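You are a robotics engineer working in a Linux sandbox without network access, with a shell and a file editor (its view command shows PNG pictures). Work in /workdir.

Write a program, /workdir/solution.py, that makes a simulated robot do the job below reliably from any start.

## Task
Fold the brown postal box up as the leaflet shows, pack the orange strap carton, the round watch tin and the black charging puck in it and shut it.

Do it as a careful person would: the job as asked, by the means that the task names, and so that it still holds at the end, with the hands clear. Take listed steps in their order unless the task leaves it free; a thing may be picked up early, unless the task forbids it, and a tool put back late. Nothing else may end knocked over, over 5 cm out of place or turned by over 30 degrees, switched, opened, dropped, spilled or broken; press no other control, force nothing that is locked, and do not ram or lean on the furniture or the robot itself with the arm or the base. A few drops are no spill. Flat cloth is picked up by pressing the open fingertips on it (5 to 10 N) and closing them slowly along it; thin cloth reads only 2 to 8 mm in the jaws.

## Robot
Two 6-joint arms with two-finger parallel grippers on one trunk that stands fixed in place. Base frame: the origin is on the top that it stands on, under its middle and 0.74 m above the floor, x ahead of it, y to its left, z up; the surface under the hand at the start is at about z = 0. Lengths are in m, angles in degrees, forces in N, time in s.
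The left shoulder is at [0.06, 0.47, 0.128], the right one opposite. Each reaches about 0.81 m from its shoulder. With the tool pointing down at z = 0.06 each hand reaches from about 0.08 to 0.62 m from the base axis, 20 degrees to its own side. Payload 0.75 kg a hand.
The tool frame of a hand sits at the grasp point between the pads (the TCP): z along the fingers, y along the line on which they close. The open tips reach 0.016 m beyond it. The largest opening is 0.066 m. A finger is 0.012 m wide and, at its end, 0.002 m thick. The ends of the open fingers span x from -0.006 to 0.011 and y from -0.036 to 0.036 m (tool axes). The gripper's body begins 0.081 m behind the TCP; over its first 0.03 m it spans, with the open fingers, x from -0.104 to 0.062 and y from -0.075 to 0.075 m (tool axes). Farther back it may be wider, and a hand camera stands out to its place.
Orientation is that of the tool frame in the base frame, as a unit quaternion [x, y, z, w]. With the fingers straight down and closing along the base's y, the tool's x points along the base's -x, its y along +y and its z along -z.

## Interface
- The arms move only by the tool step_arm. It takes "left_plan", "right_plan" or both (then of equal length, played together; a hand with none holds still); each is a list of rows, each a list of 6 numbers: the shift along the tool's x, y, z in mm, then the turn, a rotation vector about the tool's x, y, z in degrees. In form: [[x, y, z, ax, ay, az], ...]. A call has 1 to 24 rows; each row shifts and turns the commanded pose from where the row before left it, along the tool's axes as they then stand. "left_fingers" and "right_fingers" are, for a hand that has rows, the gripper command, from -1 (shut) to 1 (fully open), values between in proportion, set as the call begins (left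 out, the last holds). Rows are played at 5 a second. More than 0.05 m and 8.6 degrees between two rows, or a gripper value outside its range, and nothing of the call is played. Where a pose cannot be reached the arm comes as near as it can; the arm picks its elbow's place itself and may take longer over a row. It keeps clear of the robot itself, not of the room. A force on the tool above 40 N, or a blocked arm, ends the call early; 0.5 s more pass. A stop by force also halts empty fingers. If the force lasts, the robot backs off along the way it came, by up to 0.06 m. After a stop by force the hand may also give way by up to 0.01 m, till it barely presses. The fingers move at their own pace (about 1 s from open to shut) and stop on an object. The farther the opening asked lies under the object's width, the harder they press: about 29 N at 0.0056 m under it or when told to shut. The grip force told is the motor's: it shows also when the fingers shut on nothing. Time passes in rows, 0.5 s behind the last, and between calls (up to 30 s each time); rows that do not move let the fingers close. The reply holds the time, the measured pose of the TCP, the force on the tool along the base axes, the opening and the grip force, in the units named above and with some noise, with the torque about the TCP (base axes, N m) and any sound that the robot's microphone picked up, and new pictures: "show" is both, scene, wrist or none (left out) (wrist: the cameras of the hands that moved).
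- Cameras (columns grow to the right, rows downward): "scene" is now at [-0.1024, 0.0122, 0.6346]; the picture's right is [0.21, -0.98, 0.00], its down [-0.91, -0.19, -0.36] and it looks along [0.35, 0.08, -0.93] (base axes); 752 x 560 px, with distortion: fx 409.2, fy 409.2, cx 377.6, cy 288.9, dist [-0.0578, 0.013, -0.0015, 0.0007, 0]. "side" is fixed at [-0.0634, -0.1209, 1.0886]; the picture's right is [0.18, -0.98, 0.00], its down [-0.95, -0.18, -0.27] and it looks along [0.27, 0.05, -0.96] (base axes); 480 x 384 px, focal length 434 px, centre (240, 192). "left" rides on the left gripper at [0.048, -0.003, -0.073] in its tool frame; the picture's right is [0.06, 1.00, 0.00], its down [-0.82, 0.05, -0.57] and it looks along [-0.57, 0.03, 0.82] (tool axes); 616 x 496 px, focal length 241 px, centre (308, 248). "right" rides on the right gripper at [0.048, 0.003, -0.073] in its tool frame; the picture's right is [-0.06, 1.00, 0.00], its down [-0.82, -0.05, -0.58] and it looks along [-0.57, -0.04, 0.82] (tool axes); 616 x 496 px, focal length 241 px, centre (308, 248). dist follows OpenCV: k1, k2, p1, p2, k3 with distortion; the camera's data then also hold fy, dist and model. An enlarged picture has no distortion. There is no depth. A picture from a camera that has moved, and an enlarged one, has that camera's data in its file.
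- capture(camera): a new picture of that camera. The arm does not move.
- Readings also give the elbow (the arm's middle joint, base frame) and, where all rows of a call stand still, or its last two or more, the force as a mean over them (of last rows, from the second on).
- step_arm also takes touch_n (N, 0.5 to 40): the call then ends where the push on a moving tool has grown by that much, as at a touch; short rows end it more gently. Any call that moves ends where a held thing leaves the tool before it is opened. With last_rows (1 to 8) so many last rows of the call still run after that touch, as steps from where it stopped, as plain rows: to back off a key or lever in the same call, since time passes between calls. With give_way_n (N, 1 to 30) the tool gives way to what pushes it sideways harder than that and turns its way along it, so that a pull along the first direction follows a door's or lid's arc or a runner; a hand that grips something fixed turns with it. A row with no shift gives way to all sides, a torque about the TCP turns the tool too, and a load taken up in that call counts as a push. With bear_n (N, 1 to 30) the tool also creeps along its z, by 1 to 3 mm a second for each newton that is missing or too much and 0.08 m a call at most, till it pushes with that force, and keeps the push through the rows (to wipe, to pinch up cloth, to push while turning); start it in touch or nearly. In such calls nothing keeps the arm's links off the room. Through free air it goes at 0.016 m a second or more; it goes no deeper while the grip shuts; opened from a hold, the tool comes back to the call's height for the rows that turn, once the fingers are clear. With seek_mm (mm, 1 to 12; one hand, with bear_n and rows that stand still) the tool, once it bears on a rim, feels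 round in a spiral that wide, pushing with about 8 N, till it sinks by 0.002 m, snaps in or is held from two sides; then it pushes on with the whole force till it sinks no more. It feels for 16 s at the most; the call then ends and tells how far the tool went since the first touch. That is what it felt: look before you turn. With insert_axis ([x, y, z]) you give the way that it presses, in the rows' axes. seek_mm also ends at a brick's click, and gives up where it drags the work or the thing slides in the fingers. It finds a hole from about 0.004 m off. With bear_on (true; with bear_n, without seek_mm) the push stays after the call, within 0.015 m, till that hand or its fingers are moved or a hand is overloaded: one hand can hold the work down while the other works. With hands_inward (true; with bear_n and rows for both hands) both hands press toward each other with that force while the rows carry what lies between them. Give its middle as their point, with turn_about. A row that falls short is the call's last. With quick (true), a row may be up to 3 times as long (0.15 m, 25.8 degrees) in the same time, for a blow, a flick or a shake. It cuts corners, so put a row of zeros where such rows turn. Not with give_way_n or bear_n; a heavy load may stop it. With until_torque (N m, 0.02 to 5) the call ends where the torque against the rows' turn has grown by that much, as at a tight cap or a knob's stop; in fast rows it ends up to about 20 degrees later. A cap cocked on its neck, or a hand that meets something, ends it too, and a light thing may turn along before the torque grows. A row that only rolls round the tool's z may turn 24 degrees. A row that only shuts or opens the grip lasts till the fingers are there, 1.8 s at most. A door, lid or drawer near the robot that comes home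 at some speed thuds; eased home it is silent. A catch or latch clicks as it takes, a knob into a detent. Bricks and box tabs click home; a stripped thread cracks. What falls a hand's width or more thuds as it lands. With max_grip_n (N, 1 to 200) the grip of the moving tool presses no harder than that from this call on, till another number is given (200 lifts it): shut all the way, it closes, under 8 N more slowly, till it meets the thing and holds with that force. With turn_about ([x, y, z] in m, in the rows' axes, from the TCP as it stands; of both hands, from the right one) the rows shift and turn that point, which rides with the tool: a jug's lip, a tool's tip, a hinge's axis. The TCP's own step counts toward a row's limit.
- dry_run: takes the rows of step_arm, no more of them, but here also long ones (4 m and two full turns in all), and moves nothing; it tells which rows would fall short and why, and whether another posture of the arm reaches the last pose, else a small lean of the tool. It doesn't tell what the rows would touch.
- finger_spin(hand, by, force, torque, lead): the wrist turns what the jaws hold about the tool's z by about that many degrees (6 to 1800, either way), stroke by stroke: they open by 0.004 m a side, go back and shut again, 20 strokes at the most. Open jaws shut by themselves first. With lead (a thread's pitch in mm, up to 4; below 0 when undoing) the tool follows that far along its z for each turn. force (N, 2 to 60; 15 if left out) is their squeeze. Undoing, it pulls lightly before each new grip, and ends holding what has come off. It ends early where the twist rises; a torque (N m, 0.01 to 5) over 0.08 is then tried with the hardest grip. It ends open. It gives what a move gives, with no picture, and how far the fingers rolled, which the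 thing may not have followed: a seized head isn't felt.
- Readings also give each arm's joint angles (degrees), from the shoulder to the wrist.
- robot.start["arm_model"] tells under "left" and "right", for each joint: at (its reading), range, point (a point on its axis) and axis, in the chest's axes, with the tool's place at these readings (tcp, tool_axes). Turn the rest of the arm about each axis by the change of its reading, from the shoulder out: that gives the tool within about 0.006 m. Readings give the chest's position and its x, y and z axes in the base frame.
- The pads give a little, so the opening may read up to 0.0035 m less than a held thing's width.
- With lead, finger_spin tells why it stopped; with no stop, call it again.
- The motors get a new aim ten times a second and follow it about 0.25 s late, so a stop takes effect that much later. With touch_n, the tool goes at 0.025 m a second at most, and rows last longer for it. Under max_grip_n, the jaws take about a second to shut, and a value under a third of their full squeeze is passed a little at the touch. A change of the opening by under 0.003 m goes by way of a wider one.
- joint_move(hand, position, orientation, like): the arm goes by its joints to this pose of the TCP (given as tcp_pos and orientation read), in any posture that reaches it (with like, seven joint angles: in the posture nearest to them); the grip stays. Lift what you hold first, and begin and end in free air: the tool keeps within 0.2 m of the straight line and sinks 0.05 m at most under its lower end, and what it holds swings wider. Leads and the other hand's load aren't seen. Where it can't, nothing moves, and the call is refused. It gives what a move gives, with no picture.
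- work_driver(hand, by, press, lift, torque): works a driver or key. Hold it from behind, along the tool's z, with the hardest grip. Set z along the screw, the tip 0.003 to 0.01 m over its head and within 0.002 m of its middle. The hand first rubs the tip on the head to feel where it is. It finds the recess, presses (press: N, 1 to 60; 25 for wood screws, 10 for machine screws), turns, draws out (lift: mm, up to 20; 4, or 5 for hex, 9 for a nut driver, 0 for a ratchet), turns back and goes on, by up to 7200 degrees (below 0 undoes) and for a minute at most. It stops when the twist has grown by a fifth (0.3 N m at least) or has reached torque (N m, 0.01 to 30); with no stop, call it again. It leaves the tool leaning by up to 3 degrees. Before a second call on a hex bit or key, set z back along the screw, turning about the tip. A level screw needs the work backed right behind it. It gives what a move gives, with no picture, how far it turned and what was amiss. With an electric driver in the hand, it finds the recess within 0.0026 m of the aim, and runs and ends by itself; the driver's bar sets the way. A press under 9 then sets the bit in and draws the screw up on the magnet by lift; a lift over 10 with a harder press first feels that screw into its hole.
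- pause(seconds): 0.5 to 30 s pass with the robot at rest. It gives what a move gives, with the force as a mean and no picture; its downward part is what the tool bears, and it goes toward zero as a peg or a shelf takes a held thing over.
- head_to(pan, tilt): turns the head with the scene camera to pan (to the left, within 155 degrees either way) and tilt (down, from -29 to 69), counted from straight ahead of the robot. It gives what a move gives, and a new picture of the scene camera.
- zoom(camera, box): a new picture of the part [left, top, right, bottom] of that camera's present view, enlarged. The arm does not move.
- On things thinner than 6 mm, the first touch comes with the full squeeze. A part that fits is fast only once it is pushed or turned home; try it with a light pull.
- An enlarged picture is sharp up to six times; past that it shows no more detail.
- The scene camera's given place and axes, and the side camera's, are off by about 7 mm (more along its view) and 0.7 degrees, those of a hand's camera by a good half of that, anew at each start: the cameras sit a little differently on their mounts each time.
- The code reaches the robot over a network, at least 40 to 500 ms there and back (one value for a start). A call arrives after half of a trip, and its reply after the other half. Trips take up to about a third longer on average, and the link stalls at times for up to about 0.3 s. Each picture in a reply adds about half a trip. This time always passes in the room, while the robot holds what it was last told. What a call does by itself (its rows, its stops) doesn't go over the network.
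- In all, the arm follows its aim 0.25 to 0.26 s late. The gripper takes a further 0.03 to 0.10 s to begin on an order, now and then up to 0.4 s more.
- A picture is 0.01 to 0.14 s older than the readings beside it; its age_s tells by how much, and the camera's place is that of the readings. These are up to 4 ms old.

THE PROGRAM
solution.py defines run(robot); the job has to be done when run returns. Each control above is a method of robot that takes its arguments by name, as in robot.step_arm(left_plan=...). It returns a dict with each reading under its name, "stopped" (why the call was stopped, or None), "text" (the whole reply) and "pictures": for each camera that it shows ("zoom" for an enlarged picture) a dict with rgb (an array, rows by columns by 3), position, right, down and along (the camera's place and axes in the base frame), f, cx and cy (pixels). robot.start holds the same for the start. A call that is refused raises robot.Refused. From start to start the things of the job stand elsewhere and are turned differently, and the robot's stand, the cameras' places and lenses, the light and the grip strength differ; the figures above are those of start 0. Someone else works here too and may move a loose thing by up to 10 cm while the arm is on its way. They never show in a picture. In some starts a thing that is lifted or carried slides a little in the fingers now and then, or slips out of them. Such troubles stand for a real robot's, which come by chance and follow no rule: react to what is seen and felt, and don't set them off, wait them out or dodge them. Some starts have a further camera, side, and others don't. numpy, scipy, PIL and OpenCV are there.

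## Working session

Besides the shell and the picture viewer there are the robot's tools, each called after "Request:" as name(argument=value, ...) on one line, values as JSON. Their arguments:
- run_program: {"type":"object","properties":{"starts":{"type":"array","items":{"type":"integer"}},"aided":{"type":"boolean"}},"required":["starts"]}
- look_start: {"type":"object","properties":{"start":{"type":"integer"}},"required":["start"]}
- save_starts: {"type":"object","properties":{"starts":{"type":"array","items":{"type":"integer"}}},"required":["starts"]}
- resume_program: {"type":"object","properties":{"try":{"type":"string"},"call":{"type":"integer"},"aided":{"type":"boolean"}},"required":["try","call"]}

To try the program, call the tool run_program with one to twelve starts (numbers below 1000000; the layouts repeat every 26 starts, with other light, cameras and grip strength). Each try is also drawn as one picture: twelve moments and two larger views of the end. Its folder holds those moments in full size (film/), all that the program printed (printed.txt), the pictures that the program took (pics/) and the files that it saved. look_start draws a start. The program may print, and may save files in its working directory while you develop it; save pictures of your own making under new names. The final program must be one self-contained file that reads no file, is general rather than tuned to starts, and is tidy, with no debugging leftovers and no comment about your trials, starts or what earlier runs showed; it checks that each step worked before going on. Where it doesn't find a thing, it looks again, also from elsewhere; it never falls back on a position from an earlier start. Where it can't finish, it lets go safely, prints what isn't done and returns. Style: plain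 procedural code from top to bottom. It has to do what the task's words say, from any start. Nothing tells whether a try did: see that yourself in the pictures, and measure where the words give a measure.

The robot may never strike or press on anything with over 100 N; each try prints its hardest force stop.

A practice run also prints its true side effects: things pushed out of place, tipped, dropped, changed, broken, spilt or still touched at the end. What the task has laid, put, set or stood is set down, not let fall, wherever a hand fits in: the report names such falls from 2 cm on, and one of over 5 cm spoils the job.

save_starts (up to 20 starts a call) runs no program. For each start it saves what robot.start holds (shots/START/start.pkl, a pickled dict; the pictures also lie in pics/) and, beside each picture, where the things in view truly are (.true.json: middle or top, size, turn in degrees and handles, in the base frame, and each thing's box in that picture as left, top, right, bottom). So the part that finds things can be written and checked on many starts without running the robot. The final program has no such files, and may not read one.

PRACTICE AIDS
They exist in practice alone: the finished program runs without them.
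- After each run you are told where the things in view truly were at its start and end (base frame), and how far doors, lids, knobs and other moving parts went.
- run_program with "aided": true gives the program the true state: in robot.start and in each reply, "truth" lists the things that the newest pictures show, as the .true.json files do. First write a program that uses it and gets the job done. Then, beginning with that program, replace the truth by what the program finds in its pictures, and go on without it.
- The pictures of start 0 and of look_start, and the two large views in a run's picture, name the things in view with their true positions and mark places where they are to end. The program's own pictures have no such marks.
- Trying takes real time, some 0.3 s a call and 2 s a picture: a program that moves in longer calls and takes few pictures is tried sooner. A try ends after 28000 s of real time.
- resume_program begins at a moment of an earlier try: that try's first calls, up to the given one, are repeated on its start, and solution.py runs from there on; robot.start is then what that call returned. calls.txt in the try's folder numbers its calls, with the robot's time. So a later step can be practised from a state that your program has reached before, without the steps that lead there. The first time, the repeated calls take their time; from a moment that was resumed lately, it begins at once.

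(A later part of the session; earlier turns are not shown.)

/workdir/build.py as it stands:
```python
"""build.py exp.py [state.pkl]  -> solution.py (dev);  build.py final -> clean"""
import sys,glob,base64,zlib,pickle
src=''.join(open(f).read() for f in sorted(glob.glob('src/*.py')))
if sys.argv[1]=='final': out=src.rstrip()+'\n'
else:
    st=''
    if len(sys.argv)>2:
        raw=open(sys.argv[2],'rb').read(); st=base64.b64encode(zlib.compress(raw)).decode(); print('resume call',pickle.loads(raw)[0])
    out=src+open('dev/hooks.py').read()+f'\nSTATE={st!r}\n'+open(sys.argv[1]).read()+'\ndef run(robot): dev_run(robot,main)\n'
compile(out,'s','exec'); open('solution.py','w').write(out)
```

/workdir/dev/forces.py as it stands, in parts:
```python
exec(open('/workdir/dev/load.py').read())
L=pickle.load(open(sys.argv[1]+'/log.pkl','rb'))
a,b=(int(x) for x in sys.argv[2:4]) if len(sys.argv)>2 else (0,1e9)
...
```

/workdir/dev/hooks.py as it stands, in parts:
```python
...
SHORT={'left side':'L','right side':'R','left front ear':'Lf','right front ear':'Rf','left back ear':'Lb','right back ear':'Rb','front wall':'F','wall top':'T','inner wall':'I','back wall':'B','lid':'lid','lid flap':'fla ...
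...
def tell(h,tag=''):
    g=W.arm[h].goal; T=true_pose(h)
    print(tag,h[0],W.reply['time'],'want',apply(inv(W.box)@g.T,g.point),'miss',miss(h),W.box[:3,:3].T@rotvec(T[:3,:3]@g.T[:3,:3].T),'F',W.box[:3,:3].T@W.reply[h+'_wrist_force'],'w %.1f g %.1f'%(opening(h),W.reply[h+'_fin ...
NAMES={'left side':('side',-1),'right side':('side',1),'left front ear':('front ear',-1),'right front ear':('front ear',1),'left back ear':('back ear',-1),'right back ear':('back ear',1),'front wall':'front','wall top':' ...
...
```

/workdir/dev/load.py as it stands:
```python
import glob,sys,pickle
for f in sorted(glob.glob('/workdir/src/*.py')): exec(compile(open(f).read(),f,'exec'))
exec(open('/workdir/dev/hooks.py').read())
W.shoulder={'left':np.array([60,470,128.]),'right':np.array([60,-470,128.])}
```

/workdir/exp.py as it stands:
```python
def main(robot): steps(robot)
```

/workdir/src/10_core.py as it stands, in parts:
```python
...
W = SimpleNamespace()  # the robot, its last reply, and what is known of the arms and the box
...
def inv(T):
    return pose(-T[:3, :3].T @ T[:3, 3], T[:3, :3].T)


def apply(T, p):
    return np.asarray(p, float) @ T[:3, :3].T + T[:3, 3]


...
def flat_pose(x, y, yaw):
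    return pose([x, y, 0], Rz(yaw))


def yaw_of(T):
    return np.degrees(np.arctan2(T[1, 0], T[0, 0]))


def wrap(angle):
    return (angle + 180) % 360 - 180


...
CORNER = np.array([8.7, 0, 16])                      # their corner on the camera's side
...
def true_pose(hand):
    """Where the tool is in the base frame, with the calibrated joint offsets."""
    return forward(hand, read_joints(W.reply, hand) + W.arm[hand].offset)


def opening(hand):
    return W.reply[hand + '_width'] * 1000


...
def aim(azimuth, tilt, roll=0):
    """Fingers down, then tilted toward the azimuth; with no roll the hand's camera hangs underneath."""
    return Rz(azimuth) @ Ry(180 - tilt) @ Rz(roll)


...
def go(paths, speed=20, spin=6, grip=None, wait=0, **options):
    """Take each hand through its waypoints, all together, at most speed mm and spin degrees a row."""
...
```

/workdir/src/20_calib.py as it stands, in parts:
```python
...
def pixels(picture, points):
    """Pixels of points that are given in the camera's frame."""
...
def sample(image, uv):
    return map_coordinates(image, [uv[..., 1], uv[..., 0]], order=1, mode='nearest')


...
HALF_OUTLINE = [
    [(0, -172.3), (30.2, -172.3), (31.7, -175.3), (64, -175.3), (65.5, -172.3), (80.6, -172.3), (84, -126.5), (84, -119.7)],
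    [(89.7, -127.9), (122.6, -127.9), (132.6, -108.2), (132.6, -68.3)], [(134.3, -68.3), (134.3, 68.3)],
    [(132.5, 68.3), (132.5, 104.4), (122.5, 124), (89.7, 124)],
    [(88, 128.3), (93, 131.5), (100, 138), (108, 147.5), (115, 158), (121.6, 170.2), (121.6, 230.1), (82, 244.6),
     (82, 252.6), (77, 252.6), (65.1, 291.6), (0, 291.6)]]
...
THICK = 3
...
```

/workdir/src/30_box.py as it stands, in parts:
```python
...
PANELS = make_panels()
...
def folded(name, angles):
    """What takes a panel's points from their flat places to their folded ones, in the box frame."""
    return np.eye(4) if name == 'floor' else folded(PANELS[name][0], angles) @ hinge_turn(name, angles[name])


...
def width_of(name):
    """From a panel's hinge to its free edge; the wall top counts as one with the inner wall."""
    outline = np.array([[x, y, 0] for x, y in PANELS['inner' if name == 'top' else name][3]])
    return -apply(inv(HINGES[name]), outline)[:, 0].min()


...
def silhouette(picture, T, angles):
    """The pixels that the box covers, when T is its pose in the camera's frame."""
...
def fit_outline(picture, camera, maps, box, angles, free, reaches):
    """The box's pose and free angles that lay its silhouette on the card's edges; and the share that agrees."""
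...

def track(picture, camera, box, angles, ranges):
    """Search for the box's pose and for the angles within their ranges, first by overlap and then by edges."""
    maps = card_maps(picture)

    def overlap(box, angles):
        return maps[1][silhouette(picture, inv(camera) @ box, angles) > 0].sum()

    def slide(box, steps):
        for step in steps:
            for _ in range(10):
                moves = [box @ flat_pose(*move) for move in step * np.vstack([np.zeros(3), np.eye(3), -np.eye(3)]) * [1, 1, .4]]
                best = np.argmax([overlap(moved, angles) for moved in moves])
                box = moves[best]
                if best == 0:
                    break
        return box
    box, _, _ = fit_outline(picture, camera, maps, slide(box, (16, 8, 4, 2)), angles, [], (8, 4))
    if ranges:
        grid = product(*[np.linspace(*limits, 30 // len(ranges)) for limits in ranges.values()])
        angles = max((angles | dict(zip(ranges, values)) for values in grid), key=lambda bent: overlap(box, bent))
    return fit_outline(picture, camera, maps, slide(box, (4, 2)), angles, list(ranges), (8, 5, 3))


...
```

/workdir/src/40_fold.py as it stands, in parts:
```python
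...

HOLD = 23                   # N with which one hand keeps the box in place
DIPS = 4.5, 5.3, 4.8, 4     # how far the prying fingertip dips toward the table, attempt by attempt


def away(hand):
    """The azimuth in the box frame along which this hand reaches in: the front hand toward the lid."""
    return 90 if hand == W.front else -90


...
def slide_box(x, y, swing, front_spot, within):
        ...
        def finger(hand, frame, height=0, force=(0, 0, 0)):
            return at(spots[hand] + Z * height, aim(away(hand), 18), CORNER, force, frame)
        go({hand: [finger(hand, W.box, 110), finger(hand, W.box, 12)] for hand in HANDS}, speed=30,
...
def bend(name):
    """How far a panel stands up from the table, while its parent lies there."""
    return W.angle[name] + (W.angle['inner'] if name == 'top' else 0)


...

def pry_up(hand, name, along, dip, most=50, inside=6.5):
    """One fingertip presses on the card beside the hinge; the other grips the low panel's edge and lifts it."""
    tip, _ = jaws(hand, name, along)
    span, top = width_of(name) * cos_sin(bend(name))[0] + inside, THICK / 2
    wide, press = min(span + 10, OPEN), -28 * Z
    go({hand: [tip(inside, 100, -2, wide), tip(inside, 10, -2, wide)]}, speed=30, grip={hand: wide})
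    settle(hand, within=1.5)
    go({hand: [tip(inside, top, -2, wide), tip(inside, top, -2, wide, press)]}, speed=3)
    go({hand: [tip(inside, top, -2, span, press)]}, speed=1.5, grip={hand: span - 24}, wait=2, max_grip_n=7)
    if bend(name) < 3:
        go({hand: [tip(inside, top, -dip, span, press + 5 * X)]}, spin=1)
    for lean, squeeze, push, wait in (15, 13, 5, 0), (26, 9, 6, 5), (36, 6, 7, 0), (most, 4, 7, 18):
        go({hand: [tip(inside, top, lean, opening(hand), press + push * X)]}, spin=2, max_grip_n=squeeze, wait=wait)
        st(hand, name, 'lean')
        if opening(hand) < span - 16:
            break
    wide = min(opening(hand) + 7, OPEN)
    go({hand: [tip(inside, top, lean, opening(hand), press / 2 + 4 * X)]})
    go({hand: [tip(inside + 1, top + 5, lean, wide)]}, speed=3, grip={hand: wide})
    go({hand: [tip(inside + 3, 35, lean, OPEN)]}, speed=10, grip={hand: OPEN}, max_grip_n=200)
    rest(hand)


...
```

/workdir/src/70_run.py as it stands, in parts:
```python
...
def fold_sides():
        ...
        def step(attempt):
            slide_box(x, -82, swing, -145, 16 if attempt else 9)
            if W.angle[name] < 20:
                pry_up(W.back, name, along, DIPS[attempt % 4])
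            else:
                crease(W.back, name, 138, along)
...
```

```bash
cd /workdir; for s in 0 6 3; do echo "=== $s"; cut -c1-150 runs/052_start$s/log.txt; done
```

```text
=== 0
== mark 1 call 25 t 32.9
LOOK t53 142,-79,177 mv -7,-3,-3 sh 0.71  | err 0,0,0.0 | true  
LOOK t71 138,-81,179 mv -3,-1,-1 sh 0.70  | err -0,-1,-0.1 | true  
> pry_up right ('side', -1) 0 4.5 call 59
LOOK t107 131,-77,176 mv 7,-4,-3 sh 0.69 L=26 | err -1,-0,-0.1 | true L=26 
LOOK t126 134,-80,179 mv 1,-2,-1 sh 0.70  | err -0,-1,-0.1 | true  
> crease right ('side', -1) 138 0 call 98
LOOK t154 138,-75,178 mv -4,-5,-0 sh 0.71 L=82 | err -0,0,-0.2 | true L=81 
LOOK t174 186,-82,177 mv 2,0,0 sh 0.81  | err -1,-0,-0.5 | true  
> pry_up right ('side', 1) -32 4.5 call 132
LOOK t211 189,-80,179 mv -3,-2,2 sh 0.82 R=28 | err -0,-0,-0.6 | true R=27 
> crease right ('side', 1) 138 -32 call 155
LOOK t240 189,-80,179 mv 0,-1,-1 sh 0.81 R=74 | err -1,0,-0.1 | true R=80 
> crease right ('side', 1) 138 -32 call 173
LOOK t267 189,-84,178 mv 0,4,-0 sh 0.82 R=72 | err -1,0,-0.4 | true R=81 
> crease right ('side', 1) 138 -32 call 190
LOOK t293 187,-88,178 mv 1,4,-0 sh 0.79 R=73 | err -1,-1,-0.5 | true R=81 
> crease right ('side', 1) 138 -32 call 207
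LOOK t320 186,-93,178 mv 1,5,-0 sh 0.84 R=72 | err -0,0,-0.6 | true R=81 
> crease right ('side', 1) 138 -32 call 224
LOOK t347 186,-96,178 mv 1,3,-0 sh 0.80 R=79 | err -0,-0,0.0 | true R=81 
== mark 2 call 242 t 350.1
> twist_ear left ('front ear', -1) 148 call 244
> twist_ear left ('front ear', 1) 148 call 253
LOOK t417 186,-95,178 mv -1,-1,0 sh 0.84 Lf=87 Rf=7 | err -1,-1,-0.5 | true  
> twist_ear left ('front ear', 1) 148 call 277
LOOK t459 186,-95,178 mv 1,-0,0 sh 0.75 Lf=90 Rf=7 | err -0,-1,-0.4 | true R=69 
> twist_ear left ('front ear', 1) 148 call 300
LOOK t502 185,-94,178 mv 0,-1,0 sh 0.68 Lf=96 Rf=42 | err 0,-0,-0.4 | true R=69 
> twist_ear left ('front ear', 1) 148 call 323
LOOK t545 186,-94,178 mv -0,-0,-0 sh 0.72 Lf=96 Rf=7 | err -0,-0,-0.4 | true R=69 
EXC Failed("the panel ('front ear', 1) stays at 7 degrees") bring:1326 < fold_ears:1361 < fold_front_ears:1365 < steps:1564
   # end dbox 0,0,0 L=81 R=69 Rb=-1
=== 6
== mark 1 call 25 t 36.1
LOOK t56 141,77,360 mv 6,-5,-0 sh 0.77  | err 0,0,0.0 | true  
> pry_up left ('side', 1) 0 4.5 call 42
LOOK t95 136,74,3 mv -5,-3,3 sh 0.73 R=27 | err 0,1,-0.3 | true R=26 
> crease left ('side', 1) 138 0 call 65
LOOK t124 139,71,2 mv 3,-3,-0 sh 0.74 R=82 | err 0,0,0.2 | true R=81 
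LOOK t146 185,82,3 mv -3,-0,0 sh 0.76  | err 0,0,0.1 | true  
> pry_up left ('side', -1) 32 4.5 call 99
LOOK t186 190,79,1 mv 5,-3,-2 sh 0.78 L=29 | err 0,-0,-0.2 | true L=26 
> crease left ('side', -1) 138 32 call 122
LOOK t216 191,78,1 mv 1,-1,0 sh 0.82 L=72 | err -0,-0,0.1 | true L=80 
> crease left ('side', -1) 138 32 call 139
LOOK t244 192,81,1 mv 2,3,0 sh 0.85 L=78 | err -0,-1,0.2 | true L=81 
== mark 2 call 157 t 248.4
> twist_ear right ('front ear', 1) 148 call 159
> twist_ear right ('front ear', -1) 148 call 168
LOOK t319 192,82,1 mv -0,1,0 sh 0.83 Lf=42 Rf=94 | err 0,0,0.2 | true  
> twist_ear right ('front ear', -1) 148 call 192
LOOK t364 192,83,1 mv 0,1,0 sh 0.72 Lf=7 Rf=94 | err 0,-0,-0.6 | true L=69 
> twist_ear right ('front ear', -1) 148 call 215
LOOK t409 192,83,1 mv -0,0,0 sh 0.68 Lf=7 Rf=91 | err 0,-0,-0.6 | true L=69 
> twist_ear right ('front ear', -1) 148 call 238
LOOK t454 192,83,2 mv 0,0,0 sh 0.71 Lf=14 Rf=90 | err -1,-0,-0.4 | true L=69 
EXC Failed("the panel ('front ear', -1) stays at 14 degrees") bring:1326 < fold_ears:1361 < fold_front_ears:1365 < steps:1564
   # end dbox 1,0,0 L=69 R=81 Lb=-1
=== 3
== mark 1 call 25 t 37.2
LOOK t57 141,-83,180 mv -6,1,0 sh 0.70  | err 0,0,0.0 | true  
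> pry_up right ('side', -1) 0 4.5 call 42
LOOK t95 135,-79,177 mv 6,-4,-3 sh 0.67 L=30 | err 1,0,-0.0 | true L=26 
> crease right ('side', -1) 138 0 call 64
LOOK t125 139,-74,178 mv -4,-5,0 sh 0.68 L=82 | err -0,1,0.3 | true L=81 
LOOK t148 184,-82,177 mv 4,-0,-0 sh 0.71  | err 0,0,0.5 | true  
> pry_up right ('side', 1) -32 4.5 call 98
LOOK t188 189,-79,179 mv -5,-3,2 sh 0.78 R=27 | err -1,-0,0.5 | true  
> crease right ('side', 1) 138 -32 call 121
LOOK t218 191,-79,178 mv -2,-0,-1 sh 0.80 R=71 | err -0,0,0.4 | true  
> crease right ('side', 1) 138 -32 call 138
LOOK t248 191,-83,177 mv -1,4,-0 sh 0.80 R=70 | err 0,0,0.2 | true R=81 
> crease right ('side', 1) 138 -32 call 155
LOOK t277 192,-86,177 mv -1,3,-0 sh 0.76 R=74 | err 0,-0,-0.2 | true R=81 
> crease right ('side', 1) 138 -32 call 172
LOOK t306 193,-90,177 mv -1,4,-0 sh 0.78 R=73 | err -0,-0,0.4 | true R=81 
> crease right ('side', 1) 138 -32 call 189
LOOK t336 192,-94,177 mv 0,4,-0 sh 0.80 R=73 | err 0,-0,0.2 | true R=81 
> crease right ('side', 1) 138 -32 call 206
LOOK t365 193,-98,176 mv -0,3,-0 sh 0.81 R=72 | err -0,0,0.1 | true R=81 
LOOK t386 189,-84,177 mv -1,2,-0 sh 0.82  | err -0,-0,0.4 | true R=81 
> crease right ('side', 1) 138 -32 call 240
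LOOK t415 188,-89,176 mv 0,5,-0 sh 0.80 R=73 | err 0,0,0.2 | true R=81 
EXC Failed("the panel ('side', 1) stays at 73 degrees") bring:1326 < fold_sides:1347 < steps:1564
   # end dbox -0,-0,-0 L=80 R=81 Rb=-1
```

```bash
cd /workdir; python3 - <<'E'
exec(open('/workdir/dev/load.py').read())
ims=[]
for s,tag in ((0,'t240'),(0,'t417'),(6,'t319'),(2,None),(16,None),(1,None)):
    S=[x for x in pickle.load(open(f'runs/052_start{s}/shots.pkl','rb')) if 'fit' in x]
    x=[x for x in S if x['tag']==tag or (tag is None and ('front ear',1) in (x['ranges'] or {}))][0]
    p=x['p']; u,v=pixels(p,apply(inv(x['cam'])@x['fit'][0],[0,-30,20])).astype(int)
    im=np.pad(p['rgb'],((200,200),(200,200),(0,0)))[v+200-150:v+200+150,u+200-200:u+200+200,::-1]
    ims.append(cv2.resize(im,None,fx=1.5,fy=1.5,interpolation=cv2.INTER_CUBIC)); print(p['rgb'].shape,p['f'])
cv2.imwrite('v/ov.jpg',np.vstack([np.hstack(ims[:3]),np.hstack(ims[3:])]))
E
for s in 1 2 16; do echo "=== $s"; cut -c1-170 runs/052_start$s/log.txt | grep -v 'crease' | head -24; done
```

```text
(561, 752, 3) 867.8
(561, 752, 3) 863.8
(561, 752, 3) 848.8
(561, 752, 3) 869.7
(561, 752, 3) 847.7
(561, 752, 3) 830.8
=== 1
== mark 1 call 25 t 46.2
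LOOK t69 144,-84,180 mv -9,2,0 sh 0.69  | err 0,-0,-0.0 | true  
LOOK t95 136,-81,180 mv -1,-1,0 sh 0.67  | err 0,-0,-0.1 | true  
> pry_up right ('side', -1) 0 4.5 call 59
LOOK t146 133,-80,179 mv 3,-1,-1 sh 0.68 L=16 | err -0,-0,-0.1 | true L=16 
> pry_up right ('side', -1) 0 5.3 call 85
LOOK t191 132,-80,178 mv 2,-1,-1 sh 0.68 L=40 | err -0,-0,0.0 | true L=41 
LOOK t226 133,-82,179 mv -1,2,0 sh 0.62 L=81 | err -1,-0,-0.7 | true L=80 
   STOP call 127 t 242.2 stopped in row 9 (right hand): the force on the tool passed its limit at 40 N (the reading slide_box:749 < step:1342 < bring:1320
Letting go to try again: the arm was stopped in row 9 (right hand): the force on the tool passed its limit at 40 N (the readings are from after the stop); the commanded p
> let_go call 127
LOOK t253 165,-84,178 mv 23,3,1 sh 0.73  | err 0,0,-0.1 | true  
LOOK t280 185,-82,177 mv 3,0,0 sh 0.78  | err -0,-0,-0.0 | true  
> pry_up right ('side', 1) -32 5.3 call 157
LOOK t314 201,-85,178 mv -16,2,0 sh 0.81  | err 0,1,-0.8 | true R=0 
> pry_up right ('side', 1) -32 4.8 call 176
LOOK t347 214,-87,177 mv -13,2,-0 sh 0.81  | err 0,-0,-0.3 | true R=0 
LOOK t374 193,-82,177 mv -5,-0,0 sh 0.79  | err -0,1,-0.4 | true  
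> pry_up right ('side', 1) -32 4 call 211
LOOK t420 197,-80,179 mv -4,-3,2 sh 0.79 R=28 | err -1,0,-0.7 | true R=27 
LOOK t459 201,-79,178 mv -4,-0,-1 sh 0.81 R=71 | err -0,0,0.1 | true R=81 
LOOK t494 202,-83,177 mv -1,3,-0 sh 0.80 R=71 | err -0,0,-0.4 | true R=81 
LOOK t528 202,-86,177 mv -1,3,-0 sh 0.78 R=77 | err -0,0,-0.8 | true R=81 
== mark 2 call 288 t 536.0
=== 2
== mark 1 call 25 t 34.6
LOOK t55 140,-70,180 mv -5,-12,0 sh 0.71  | err 0,0,-0.0 | true  
LOOK t75 136,-78,180 mv -1,-4,0 sh 0.66  | err -0,-0,0.1 | true  
> pry_up right ('side', -1) 0 4.5 call 59
LOOK t112 131,-75,177 mv 6,-3,-3 sh 0.66 L=28 | err -1,0,0.1 | true L=27 
LOOK t140 136,-74,178 mv -5,-1,1 sh 0.68 L=82 | err -1,1,-0.4 | true L=81 
LOOK t162 185,-82,177 mv 3,1,-0 sh 0.75  | err -0,0,-0.2 | true  
> pry_up right ('side', 1) -32 4.5 call 115
LOOK t199 190,-80,179 mv -5,-3,2 sh 0.80 R=28 | err -0,-0,0.0 | true  
LOOK t229 194,-79,178 mv -4,-1,-1 sh 0.83 R=75 | err 0,0,-0.1 | true R=80 
LOOK t257 197,-83,178 mv -3,4,-0 sh 0.78 R=80 | err -1,-0,-0.6 | true R=81 
== mark 2 call 172 t 260.4
> twist_ear left ('front ear', -1) 148 call 174
> twist_ear left ('front ear', 1) 148 call 187
LOOK t338 198,-83,177 mv -2,-0,-0 sh 0.83 Lf=87 Rf=21 | err -0,-0,-0.0 | true  
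> twist_ear left ('front ear', 1) 148 call 214
LOOK t384 198,-83,177 mv 1,1,0 sh 0.70 Lf=87 Rf=7 | err 0,0,0.1 | true R=69 
> twist_ear left ('front ear', 1) 148 call 238
LOOK t427 198,-84,177 mv -1,0,-0 sh 0.72 Lf=87 Rf=7 | err -0,1,-0.2 | true R=69 
> twist_ear left ('front ear', 1) 148 call 261
LOOK t472 199,-84,177 mv -0,0,-0 sh 0.69 Lf=98 Rf=7 | err 0,-0,-0.2 | true R=69 
EXC Failed("the panel ('front ear', 1) stays at 7 degrees") bring:1326 < fold_ears:1361 < fold_front_ears:1365 < steps:1564
   # end dbox -0,0,0 L=81 R=69 Rb=-1
=== 16
== mark 1 call 25 t 38.6
LOOK t60 155,-71,174 mv -20,-11,-6 sh 0.72  | err 0,0,-0.0 | true  
LOOK t83 140,-81,178 mv -5,-1,-2 sh 0.71  | err -0,-0,-0.1 | true  
LOOK t105 136,-81,179 mv -1,-1,-1 sh 0.71  | err 0,-1,-0.2 | true  
> pry_up right ('side', -1) 0 4.5 call 76
LOOK t138 133,-81,179 mv 3,0,-0 sh 0.71 L=2 | err -0,-1,-0.2 | true L=3 
> pry_up right ('side', -1) 0 5.3 call 97
LOOK t178 128,-77,176 mv 5,-5,-3 sh 0.69 L=26 | err -0,-0,-0.4 | true L=28 
LOOK t199 134,-80,179 mv 1,-2,-1 sh 0.68  | err 0,0,-0.8 | true  
LOOK t232 137,-76,179 mv -3,-4,-0 sh 0.68 L=83 | err 0,-0,-0.8 | true L=81 
LOOK t255 185,-82,177 mv 3,0,0 sh 0.74  | err -0,0,-0.3 | true  
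> pry_up right ('side', 1) -32 4.5 call 170
LOOK t285 195,-83,177 mv -10,0,-0 sh 0.79  | err -0,-0,-0.5 | true R=0 
> pry_up right ('side', 1) -32 5.3 call 189
LOOK t320 210,-84,177 mv -15,1,1 sh 0.78  | err -1,-0,-0.9 | true R=0 
LOOK t342 194,-82,177 mv -6,0,0 sh 0.76  | err -0,-0,-0.2 | true  
> pry_up right ('side', 1) -32 4.8 call 228
LOOK t372 208,-87,176 mv -14,4,-1 sh 0.82  | err 0,0,-0.3 | true R=0 
LOOK t394 194,-83,177 mv -6,0,-0 sh 0.75  | err 0,-0,-0.7 | true  
> pry_up right ('side', 1) -32 4 call 264
LOOK t435 198,-81,178 mv -4,-2,2 sh 0.81 R=28 | err -0,-0,-0.1 | true R=26 
LOOK t466 199,-80,178 mv -1,-1,-1 sh 0.79 R=81 | err -0,0,-0.8 | true R=80 
== mark 2 call 304 t 470.8
> twist_ear left ('front ear', -1) 148 call 306
```

View /workdir/v/ov.jpg

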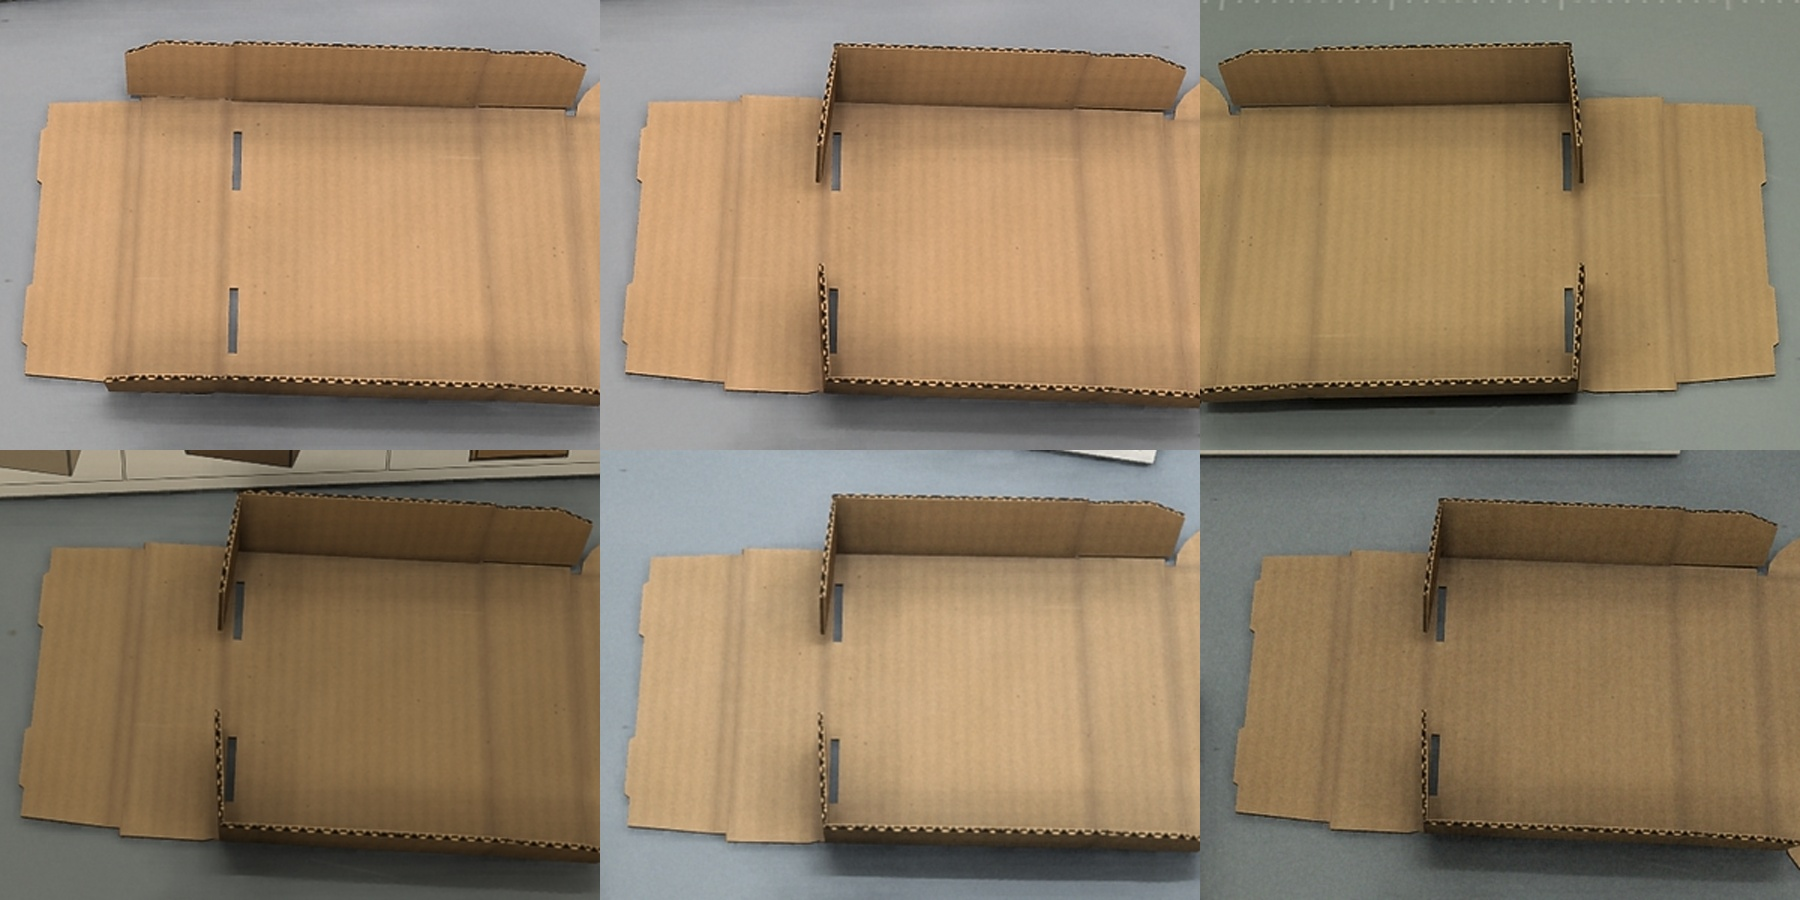

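```bash
cd /workdir; cat > dev/pry.py <<'E'
"""pry.py run_dir : tip heights during each pry"""
exec(open('/workdir/dev/load.py').read())
import re
for d in sys.argv[1:]:
    L={e['n']:e for e in pickle.load(open(d+'/log.pkl','rb'))}; lines=open(d+'/log.txt').read().split('\n')
    for i,l in enumerate(lines):
        if not l.startswith('> pry_up'): continue
        h=l.split()[2]; n=int(l.split()[-1]); res=[x for x in lines[i:] if x.startswith(('LOOK','EXC'))][0]
        print(d[5:],l[9:40],'->',re.sub(r'.*(mv \S+).*true',r'\1',res)[:60]); o=[]
        for k in range(n+1,n+22):
            if k not in L: continue
            e=L[k]; a=e['arm'][h]
            if np.linalg.norm(a['goal'].force)<20: continue
            W.arm={h:SimpleNamespace(offset=a['offset'])}; W.reply=e['r']; T=true_pose(h); w=opening(h)
            s=np.sign(a['goal'].point[1]); pi,po=apply(T,(3.5,s*w/2,16)),apply(T,(3.5,-s*w/2,16))
            o.append('[%.1f %.1f w%.1f g%.0f]'%(pi[2],po[2],w,e['r'][h+'_finger_force']))
        print('     ',' '.join(o[:7]))
E
python3 dev/pry.py runs/052_start{0,1,16,3,6}
```

```text
052_start0 right ('side', -1) 0 4.5 call 5 -> mv 7,-4,-3 L=26 
      [3.5 1.3 w64.4 g1] [3.5 1.7 w54.7 g8] [3.8 1.0 w45.0 g5] [4.3 14.8 w42.8 g12] [5.0 22.8 w42.5 g9] [5.2 29.4 w42.8 g6] [5.4 37.4 w42.8 g6]
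052_start0 right ('side', 1) -32 4.5 call  -> mv -3,-2,2 R=27 
      [2.4 0.5 w64.1 g1] [2.2 0.5 w53.6 g4] [2.2 -0.8 w48.2 g7] [2.7 14.4 w46.8 g12] [3.6 23.1 w46.4 g8] [3.9 29.9 w46.1 g6] [4.5 38.3 w45.4 g3]
052_start1 right ('side', -1) 0 4.5 call 5 -> mv 3,-1,-1 L=16 
      [3.7 1.7 w64.0 g0] [3.4 1.6 w52.8 g9] [3.7 0.7 w51.8 g6] [4.3 16.7 w49.9 g10] [4.6 25.1 w49.0 g8] [5.0 32.2 w48.3 g6] [5.0 25.3 w27.5 g0]
052_start1 right ('side', -1) 0 5.3 call 8 -> mv 2,-1,-1 L=41 
      [3.4 1.6 w62.1 g0] [3.5 1.8 w50.2 g7] [4.1 16.1 w48.6 g11] [4.6 24.6 w47.7 g8] [4.9 31.1 w46.4 g4] [5.3 38.5 w44.5 g2] [5.3 38.6 w44.5 g2]
052_start1 right ('side', 1) -32 5.3 call  -> mv -16,2,0 R=0 
      [4.4 2.4 w64.0 g1] [4.3 2.5 w55.0 g7] [5.2 2.0 w43.8 g2] [4.4 11.5 w28.5 g0] [4.2 2.1 w65.9 g1]
052_start1 right ('side', 1) -32 4.8 call  -> mv -13,2,-0 R=0 
      [4.2 2.1 w65.9 g1] [4.3 2.5 w54.4 g9] [4.3 1.7 w42.2 g3] [4.0 11.3 w29.4 g0]
052_start1 right ('side', 1) -32 4 call 21 -> mv -4,-3,2 R=27 
      [4.4 2.1 w65.0 g2] [4.3 2.2 w56.0 g9] [4.4 1.9 w47.4 g4] [4.2 15.4 w45.8 g11] [4.4 23.5 w45.4 g10] [4.7 30.4 w45.4 g6] [4.8 38.3 w45.1 g5]
052_start16 right ('side', -1) 0 4.5 call 7 -> mv 3,0,-0 L=3 
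      [3.2 1.3 w64.4 g2] [3.3 1.8 w53.9 g5] [3.4 0.7 w50.8 g5] [3.8 16.0 w49.0 g11] [3.9 16.0 w29.0 g0]
052_start16 right ('side', -1) 0 5.3 call 9 -> mv 5,-5,-3 L=28 
      [3.6 1.6 w66.1 g0] [3.2 1.7 w55.7 g5] [3.7 0.8 w45.8 g4] [4.2 15.4 w43.8 g11] [4.7 23.1 w43.8 g11] [5.1 29.7 w43.8 g6] [5.0 37.7 w43.8 g6]
052_start16 right ('side', 1) -32 4.5 call  -> mv -10,0,-0 R=0 
      [3.1 0.9 w64.1 g1] [3.2 1.3 w53.9 g8] [3.4 0.5 w44.4 g4] [3.4 11.3 w32.8 g0]
052_start16 right ('side', 1) -32 5.3 call  -> mv -15,1,1 R=0 
      [3.1 0.8 w66.1 g0] [3.3 1.2 w54.5 g6] [3.3 0.2 w40.6 g2] [3.5 11.0 w31.0 g0]
052_start16 right ('side', 1) -32 4.8 call  -> mv -14,4,-1 R=0 
      [3.1 0.7 w65.0 g1] [2.9 0.8 w55.7 g8] [3.4 0.4 w41.8 g4] [3.4 10.1 w28.1 g0]
052_start16 right ('side', 1) -32 4 call 26 -> mv -4,-2,2 R=26 
      [3.3 1.1 w64.1 g1] [2.9 0.9 w52.5 g6] [3.3 0.4 w47.8 g7] [3.6 14.8 w46.4 g11] [3.7 22.8 w46.1 g10] [3.9 29.3 w45.8 g5] [4.5 38.1 w45.2 g3]
052_start3 right ('side', -1) 0 4.5 call 4 -> mv 6,-4,-3 L=26 
      [3.6 1.5 w64.0 g0] [3.7 1.8 w52.8 g9] [3.9 1.0 w46.0 g3] [4.8 15.3 w42.8 g13] [5.7 23.6 w42.8 g10] [6.3 30.3 w42.8 g6] [6.3 38.6 w43.2 g4]
052_start3 right ('side', 1) -32 4.5 call  -> mv -5,-3,2  
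      [3.6 1.7 w64.0 g1] [3.8 2.1 w53.6 g10] [3.8 1.1 w46.4 g5] [4.2 15.4 w44.8 g12] [4.6 23.6 w44.8 g10] [4.9 30.3 w44.8 g6] [4.9 38.3 w44.8 g3]
052_start6 left ('side', 1) 0 4.5 call 42 -> mv -5,-3,3 R=26 
      [2.5 0.5 w64.4 g1] [2.2 0.4 w53.5 g9] [2.5 -0.3 w46.5 g6] [2.8 14.1 w45.2 g11] [2.9 21.9 w45.2 g10] [3.3 28.7 w45.2 g7] [3.9 37.4 w44.9 g6]
052_start6 left ('side', -1) 32 4.5 call 9 -> mv 5,-3,-2 L=26 
      [2.4 0.4 w64.4 g1] [2.7 0.9 w54.1 g8] [2.7 -0.1 w46.2 g6] [3.4 14.1 w44.6 g11] [3.6 22.0 w44.6 g10] [3.7 28.8 w44.6 g7] [4.0 37.1 w44.6 g6]
```

```bash
cd /workdir; cat dev/forces.py; python3 dev/forces.py runs/052_start1 122 131;  python3 dev/forces.py runs/052_start1 141 152; python3 dev/forces.py runs/052_start0 115 126; python3 - <<'E'
s=open('/workdir/src/30_box.py').read()
s=s.replace('''def track(picture,''','''def by_cut_edge(picture, T, angles, name, low, high):
    """The angle at which the dark cut edge of an upright panel is seen; against other card it has no silhouette."""
    light = np.log(picture['rgb'].mean(2).astype(np.float32) + 10)
    dark = cv2.GaussianBlur(cv2.morphologyEx(light, cv2.MORPH_BLACKHAT, np.ones((5, 5))), (0, 0), 1)
    outline = np.array(PANELS[name][3])
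    edge = outline[abs(outline[:, 0]) > abs(outline[:, 0]).max() - .5]
    points = np.c_[np.linspace(edge[0], edge[-1], 40)[6:-2], np.full(32, THICK / 2)]
    return max(range(low, high), key=lambda angle: np.mean(np.sqrt(sample(
        dark, pixels(picture, apply(T @ folded(name, angles | {name: angle}), points))))))


def track(picture,''')
s=s.replace('''    return fit_outline(picture, camera, maps, slide(box, (4, 2)), angles, list(ranges), (8, 5, 3))
''','''    box, angles, share = fit_outline(picture, camera, maps, slide(box, (4, 2)), angles, list(ranges), (8, 5, 3))
    for name, (low, high) in ranges.items():
        if name[0] in ('front ear', 'back ear') or name[0] in ('side', 'wing') and angles[name] > 55:
            angles = angles | {name: by_cut_edge(picture, inv(camera) @ box, angles, name, low if 'ear' in name[0] else 50, high)}
    return box, angles, share
''')
open('/workdir/src/30_box.py','w').write(s)
E
cat > dev/t_edge.py <<'E'
exec(open('/workdir/dev/load.py').read())
for d in sys.argv[1:]:
    o=[]
    for x in pickle.load(open(d+'/shots.pkl','rb')):
        if 'fit' not in x or not x['ranges'] or 'tang' not in x: continue
        ang=x['ang']|{k:v for k,v in x['tang'].items() if k not in x['ranges']}
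        b,a,sh=real_track(x['p'],x['cam'],x['box'],ang,x['ranges'])
        o+=['%s%.0f/%s'%(SHORT[{v:k for k,v in NAMES.items()}[n]],a[n],'%.0f'%x['tang'][n] if n in x['tang'] else '?') for n in x['ranges']]
    print(d,' '.join(o))
E
python3 dev/t_edge.py runs/052_start*
```

```text
exec(open('/workdir/dev/load.py').read())
L=pickle.load(open(sys.argv[1]+'/log.pkl','rb'))
a,b=(int(x) for x in sys.argv[2:4]) if len(sys.argv)>2 else (0,1e9)
for e in L:
    if a<=e['n']<=b:
        r=e['r']; print(e['n'],r['time'],*['%s F%s ff%s p%s w%.0f'%(h[0],np.array(r[h+'_wrist_force']).round().astype(int),e['arm'][h]['goal'].force.round().astype(int),(np.array(r[h+'_tcp_pos'])*1000).round().astype(int),r[h+'_width']*1000) for h in HANDS],(r['stopped'] or '')[:50])
125 236.7 l F[ 0 -1  4] ff[0 0 0] p[139  55  31] w50 r F[0 2 4] ff[0 0 0] p[ 132 -221   36] w50 
126 239.5 l F[ 0 -3 18] ff[  0   0 -18] p[138  56  20] w50 r F[-4  3 16] ff[  0   0 -18] p[ 131 -220   24] w50 
127 242.2 l F[ 5 -5  0] ff[  6   0 -18] p[174  56  20] w50 r F[ 4  4 -1] ff[  6   0 -18] p[ 164 -221   24] w50 stopped in row 9 (right hand): the force on the to
128 244.2 l F[ 1  0 -5] ff[0 0 0] p[171  54  28] w50 r F[ 0 -1 -6] ff[0 0 0] p[ 163 -221   28] w50 
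129 246.4 l F[ 0  1 -6] ff[0 0 0] p[170  59  62] w50 r F[-2 -1 -5] ff[0 0 0] p[ 162 -226   62] w50 
130 250.7 l F[-2 -2 -5] ff[0 0 0] p[238 402 244] w50 r F[-5  0 -6] ff[0 0 0] p[ 238 -395  248] w50 
141 263.6 l F[ 0 -1  4] ff[0 0 0] p[172  54  31] w50 r F[1 0 3] ff[0 0 0] p[ 165 -223   36] w50 
142 266.4 l F[ 0  0 14] ff[  0   0 -18] p[172  53  20] w50 r F[ 0 -2 16] ff[  0   0 -18] p[ 166 -224   24] w50 
143 268.3 l F[-9  6 18] ff[  6   0 -18] p[188  57  20] w50 r F[-13  -8  21] ff[  6   1 -18] p[ 180 -224   23] w49 
144 269.6 l F[-11   6  21] ff[  9   0 -18] p[191  57  20] w50 r F[-12  -8  19] ff[  8   1 -18] p[ 181 -224   23] w50 
145 270.8 l F[-9  6 19] ff[ 11  -1 -18] p[196  57  20] w51 r F[-8 -2 16] ff[ 10   2 -18] p[ 185 -224   24] w50 
146 273.9 l F[-1  0 -4] ff[0 0 0] p[198  56  26] w50 r F[-2  0 -5] ff[0 0 0] p[ 186 -223   28] w50 
147 278.2 l F[-1 -1 -5] ff[0 0 0] p[243 400 245] w50 r F[-4 -1 -6] ff[0 0 0] p[ 239 -394  247] w50 
116 159.5 l F[ 0 -2  4] ff[0 0 0] p[145  61  35] w50 r F[0 1 4] ff[0 0 0] p[ 139 -223   31] w50 
117 161.9 l F[ 1 -5 16] ff[  0   0 -18] p[146  60  22] w50 r F[ 1  1 15] ff[  0   0 -18] p[ 138 -224   19] w50 
118 164.1 l F[-10   6  18] ff[  6  -1 -18] p[191  55  22] w50 r F[-11  -3  18] ff[  6  -1 -18] p[ 178 -233   19] w50 
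119 165.1 l F[-10   6  18] ff[  9  -1 -18] p[195  55  23] w51 r F[-8 -2 17] ff[  8   0 -18] p[ 181 -233   19] w50 
120 166.0 l F[-10   7  17] ff[ 11  -1 -18] p[200  55  23] w51 r F[-6 -2 17] ff[  9   1 -18] p[ 183 -234   19] w50 
121 168.6 l F[ 1 -1 -5] ff[0 0 0] p[201  54  28] w50 r F[-1  1 -5] ff[0 0 0] p[ 184 -232   25] w50 
122 172.4 l F[ 1 -1 -4] ff[0 0 0] p[238 392 246] w50 r F[-4 -2 -5] ff[0 0 0] p[ 237 -405  246] w50 
runs/052_start0 L26/26 L81/81 R29/27 R80/80 R81/81 R81/81 R81/81 R81/81 Lf83/? Rf85/? Lf84/? Rf94/? Lf85/? Rf94/? Lf84/? Rf94/?
runs/052_start1 L16/16 L40/41 L80/80 R2/? R4/0 R3/0 R29/27 R81/81 R81/81 R81/81 Lf85/? Rf88/? Lf85/? Rf95/? Lf85/? Rf95/? Lf85/? Rf95/?
runs/052_start16 L2/3 L27/28 L81/81 R3/0 R3/0 R4/0 R29/26 R81/80 Lf86/? Rf87/? Lf87/? Rf94/? Lf87/? Rf94/? Lf87/? Rf94/?
runs/052_start2 L28/27 L81/81 R29/? R80/80 R81/81 Lf85/? Rf87/? Lf85/? Rf95/? Lf2/? Rf95/? Lf85/? Rf95/?
runs/052_start3 L30/26 L81/81 R28/? R80/? R81/81 R81/81 R81/81 R81/81 R81/81 R81/81
runs/052_start6 R28/26 R81/81 L29/26 L81/80 L81/81 Rf86/? Lf86/? Rf86/? Lf95/? Rf86/? Lf95/? Rf86/? Lf96/?
```

```bash
cd /workdir; python3 - <<'E'
s=open('src/30_box.py').read()
s=s.replace("def by_cut_edge(picture, T, angles, name, low, high):","def by_cut_edge(picture, vote, T, angles, name, low, high):")
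s=s.replace("cv2.morphologyEx(light, cv2.MORPH_BLACKHAT, np.ones((5, 5))), (0, 0), 1)","cv2.morphologyEx(light, cv2.MORPH_BLACKHAT, np.ones((5, 5))) * (vote > -.5), (0, 0), 1)")
s=s.replace('''            angles = angles | {name: by_cut_edge(picture, inv(camera) @ box, angles, name, low if 'ear' in name[0] else 50, high)}
''','''            low = low if 'ear' in name[0] else 50
            angles = angles | {name: by_cut_edge(picture, maps[1], inv(camera) @ box, angles, name, low, high)}
''')
open('src/30_box.py','w').write(s)
s=open('src/40_fold.py').read()
s=s.replace('''DIPS = 4.5, 5.3, 4.8, 4     # how far the prying fingertip dips toward the table, attempt by attempt
''','').replace("HOLD = 23                   #","HOLD = 23  #")
s=s.replace("def pry_up(hand, name, along, dip, most=50, inside=6.5):","def pry_up(hand, name, along, attempt, most=50, inside=6.5):")
s=s.replace('''    if bend(name) < 3:
        go({hand: [tip(inside, top, -dip, span, press + 5 * X)]}, spin=1)
''','''    # on a flat panel the outer tip dips till it bears on the table, which shows as the inner one slides up to the hinge
    for dip in np.arange(3.4, 6.5, .3) if bend(name) < 5 else []:
        go({hand: [tip(inside, top, -dip, span, press + 5 * X)]}, spin=1)
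        if opening(hand) < width_of(name) + (1.5, 0, 3)[attempt % 3]:
            break
''')
s=s.replace("aim(away(hand), 18), CORNER, force, frame)","aim(away(hand), 18 if hand == W.front else 6), CORNER, force, frame)")
open('src/40_fold.py','w').write(s)
s=open('src/70_run.py').read()
s=s.replace("DIPS[attempt % 4]","attempt")
open('src/70_run.py','w').write(s)
E
python3 dev/t_edge.py runs/052_start{2,0}; sed -i "s/o\[:7\]/o[:12]/; s/range(n+1,n+22)/range(n+1,n+26)/" dev/pry.py; python3 build.py exp.py; python3 - <<'E'
import pickle,numpy as np
L=pickle.load(open('/workdir/dev/layouts.pkl','rb'))
import glob
exec(open('/workdir/dev/load.py').read())
half=np.vstack(HALF_OUTLINE); out=np.c_[np.vstack([half,half[::-1]*[-1,1]]),np.zeros(2*len(half))]
out=np.vstack([np.linspace(a,b,8) for a,b in zip(out,np.roll(out,1,0))])
for s in sorted(L):
    b=L[s]['brown postal box']; t=L[s]['goods tray']; side=-1 if s==6 else 1
    B=flat_pose(b['centre'][0]*1000,b['centre'][1]*1000,b['yaw']); T=flat_pose(t['centre'][0]*1000,t['centre'][1]*1000,t['yaw']); E=flat_pose(135,-82*side,90+90*side)
    def gap(P):
        p=abs(apply(inv(T)@P,out)[:,:2])-[75,130]; return (np.linalg.norm(np.maximum(p,0),axis=1)+np.minimum(p.max(1),0)).min()
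    g=[gap(flat_pose(*(B[:2,3]*(1-u)+E[:2,3]*u),yaw_of(B)+u*wrap(yaw_of(E)-yaw_of(B)))) for u in np.linspace(0,1,11)]
    print('%d:(%.0f,%.0f,%.0f) %.0f/%.0f/%.0f'%(s,*B[:2,3],b['yaw']%360,g[0],min(g),g[-1]),end='   ')
E
```

```text
runs/052_start2 L28/27 L81/81 R29/? R80/80 R81/81 Lf85/? Rf87/? Lf86/? Rf95/? Lf86/? Rf95/? Lf86/? Rf95/?
runs/052_start0 L26/26 L81/81 R29/27 R80/80 R81/81 R81/81 R81/81 R81/81 Lf84/? Rf85/? Lf84/? Rf94/? Lf85/? Rf94/? Lf84/? Rf94/?
0:(195,-45,164) 47/47/63   Traceback (most recent call last):
  File "<stdin>", line 8, in <module>
KeyError: 'goods tray'
```

```bash
cd /workdir; python3 - <<'E'
exec(open('/workdir/dev/load.py').read())
L=pickle.load(open('/workdir/dev/layouts.pkl','rb'))
half=np.vstack(HALF_OUTLINE); out=np.c_[np.vstack([half,half[::-1]*[-1,1]]),np.zeros(2*len(half))]
out=np.vstack([np.linspace(a,b,8) for a,b in zip(out,np.roll(out,1,0))])
for s in sorted(L):
    b=L[s]['brown postal box']; t=dict(L[s]['orange strap carton']); t['yaw']=L[s]['round watch tin']['yaw']; side=-1 if s==6 else 1
    B=flat_pose(b['centre'][0]*1000,b['centre'][1]*1000,b['yaw']); T=flat_pose(t['centre'][0]*1000,t['centre'][1]*1000,t['yaw']); E=flat_pose(135,-82*side,90+90*side)
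    def gap(P):
        p=abs(apply(inv(T)@P,out)[:,:2])-[75,130]; return (np.linalg.norm(np.maximum(p,0),axis=1)+np.minimum(p.max(1),0)).min()
    g=[gap(flat_pose(*(B[:2,3]*(1-u)+E[:2,3]*u),yaw_of(B)+u*wrap(yaw_of(E)-yaw_of(B)))) for u in np.linspace(0,1,11)]
    print('%d:(%.0f,%.0f,%.0f) %.0f/%.0f/%.0f'%(s,*B[:2,3],b['yaw']%360,g[0],min(g),g[-1]),end='   ')
E
echo; python3 dev/forces.py runs/052_start16 27 40; grep -n "" runs/052_start16/calls.txt | sed -n '27,31p' | cut -c1-150
```

```text
0:(195,-45,164) 47/47/63   1:(219,-103,182) 48/24/24   2:(170,17,182) 2/2/107   3:(176,-99,184) 117/92/92   4:(179,-23,172) 70/70/127   5:(157,-70,190) 58/58/75   6:(168,54,2) 9/9/31   7:(182,-56,172) 9/9/38   8:(214,-100,195) 100/90/90   9:(167,-87,190) 119/119/124   10:(170,-81,174) 51/46/48   11:(205,-108,177) 102/58/58   12:(156,-47,177) 64/64/97   13:(183,-71,157) 23/6/27   14:(169,-34,199) 70/70/124   15:(177,-102,146) 74/68/68   16:(211,-19,165) 0/-8/35   17:(164,-75,172) 113/113/119   18:(157,-110,190) 86/47/47   19:(159,-68,167) 6/6/22   20:(187,-13,181) 6/6/84   21:(207,-96,183) 66/61/61   22:(169,-34,172) 76/76/126   23:(201,-112,190) 118/110/110   24:(202,-90,168) 76/76/76   25:(166,-20,195) 58/58/132   
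27 45.1 l F[ 2 -4 16] ff[  0   0 -18] p[246 120  14] w50 r F[-3 -1 15] ff[  0   0 -18] p[ 176 -168   21] w50 
28 49.7 l F[ 8 10 19] ff[ -5  -2 -18] p[143  69  16] w51 r F[ 6  8 14] ff[ -3  -5 -18] p[ 134 -230   22] w50 
29 50.9 l F[11  5 19] ff[ -9  -4 -18] p[142  68  16] w51 r F[ 5  6 18] ff[ -4  -5 -18] p[ 133 -230   21] w50 
30 51.8 l F[10  5 16] ff[-11  -4 -18] p[140  67  16] w52 r F[ 6  4 21] ff[ -5  -4 -18] p[ 132 -231   21] w50 
31 54.6 l F[ 0  0 -5] ff[0 0 0] p[133  65  22] w50 r F[ 1  0 -5] ff[0 0 0] p[ 131 -229   26] w50 
32 58.6 l F[-4  1 -4] ff[0 0 0] p[235 415 245] w50 r F[-5  0 -4] ff[0 0 0] p[ 224 -391  246] w50 
27:27 45.1 s step_arm
28:28 49.7 s step_arm
29:29 50.9 s step_arm
30:30 51.8 s step_arm
31:31 54.6 s step_arm
```

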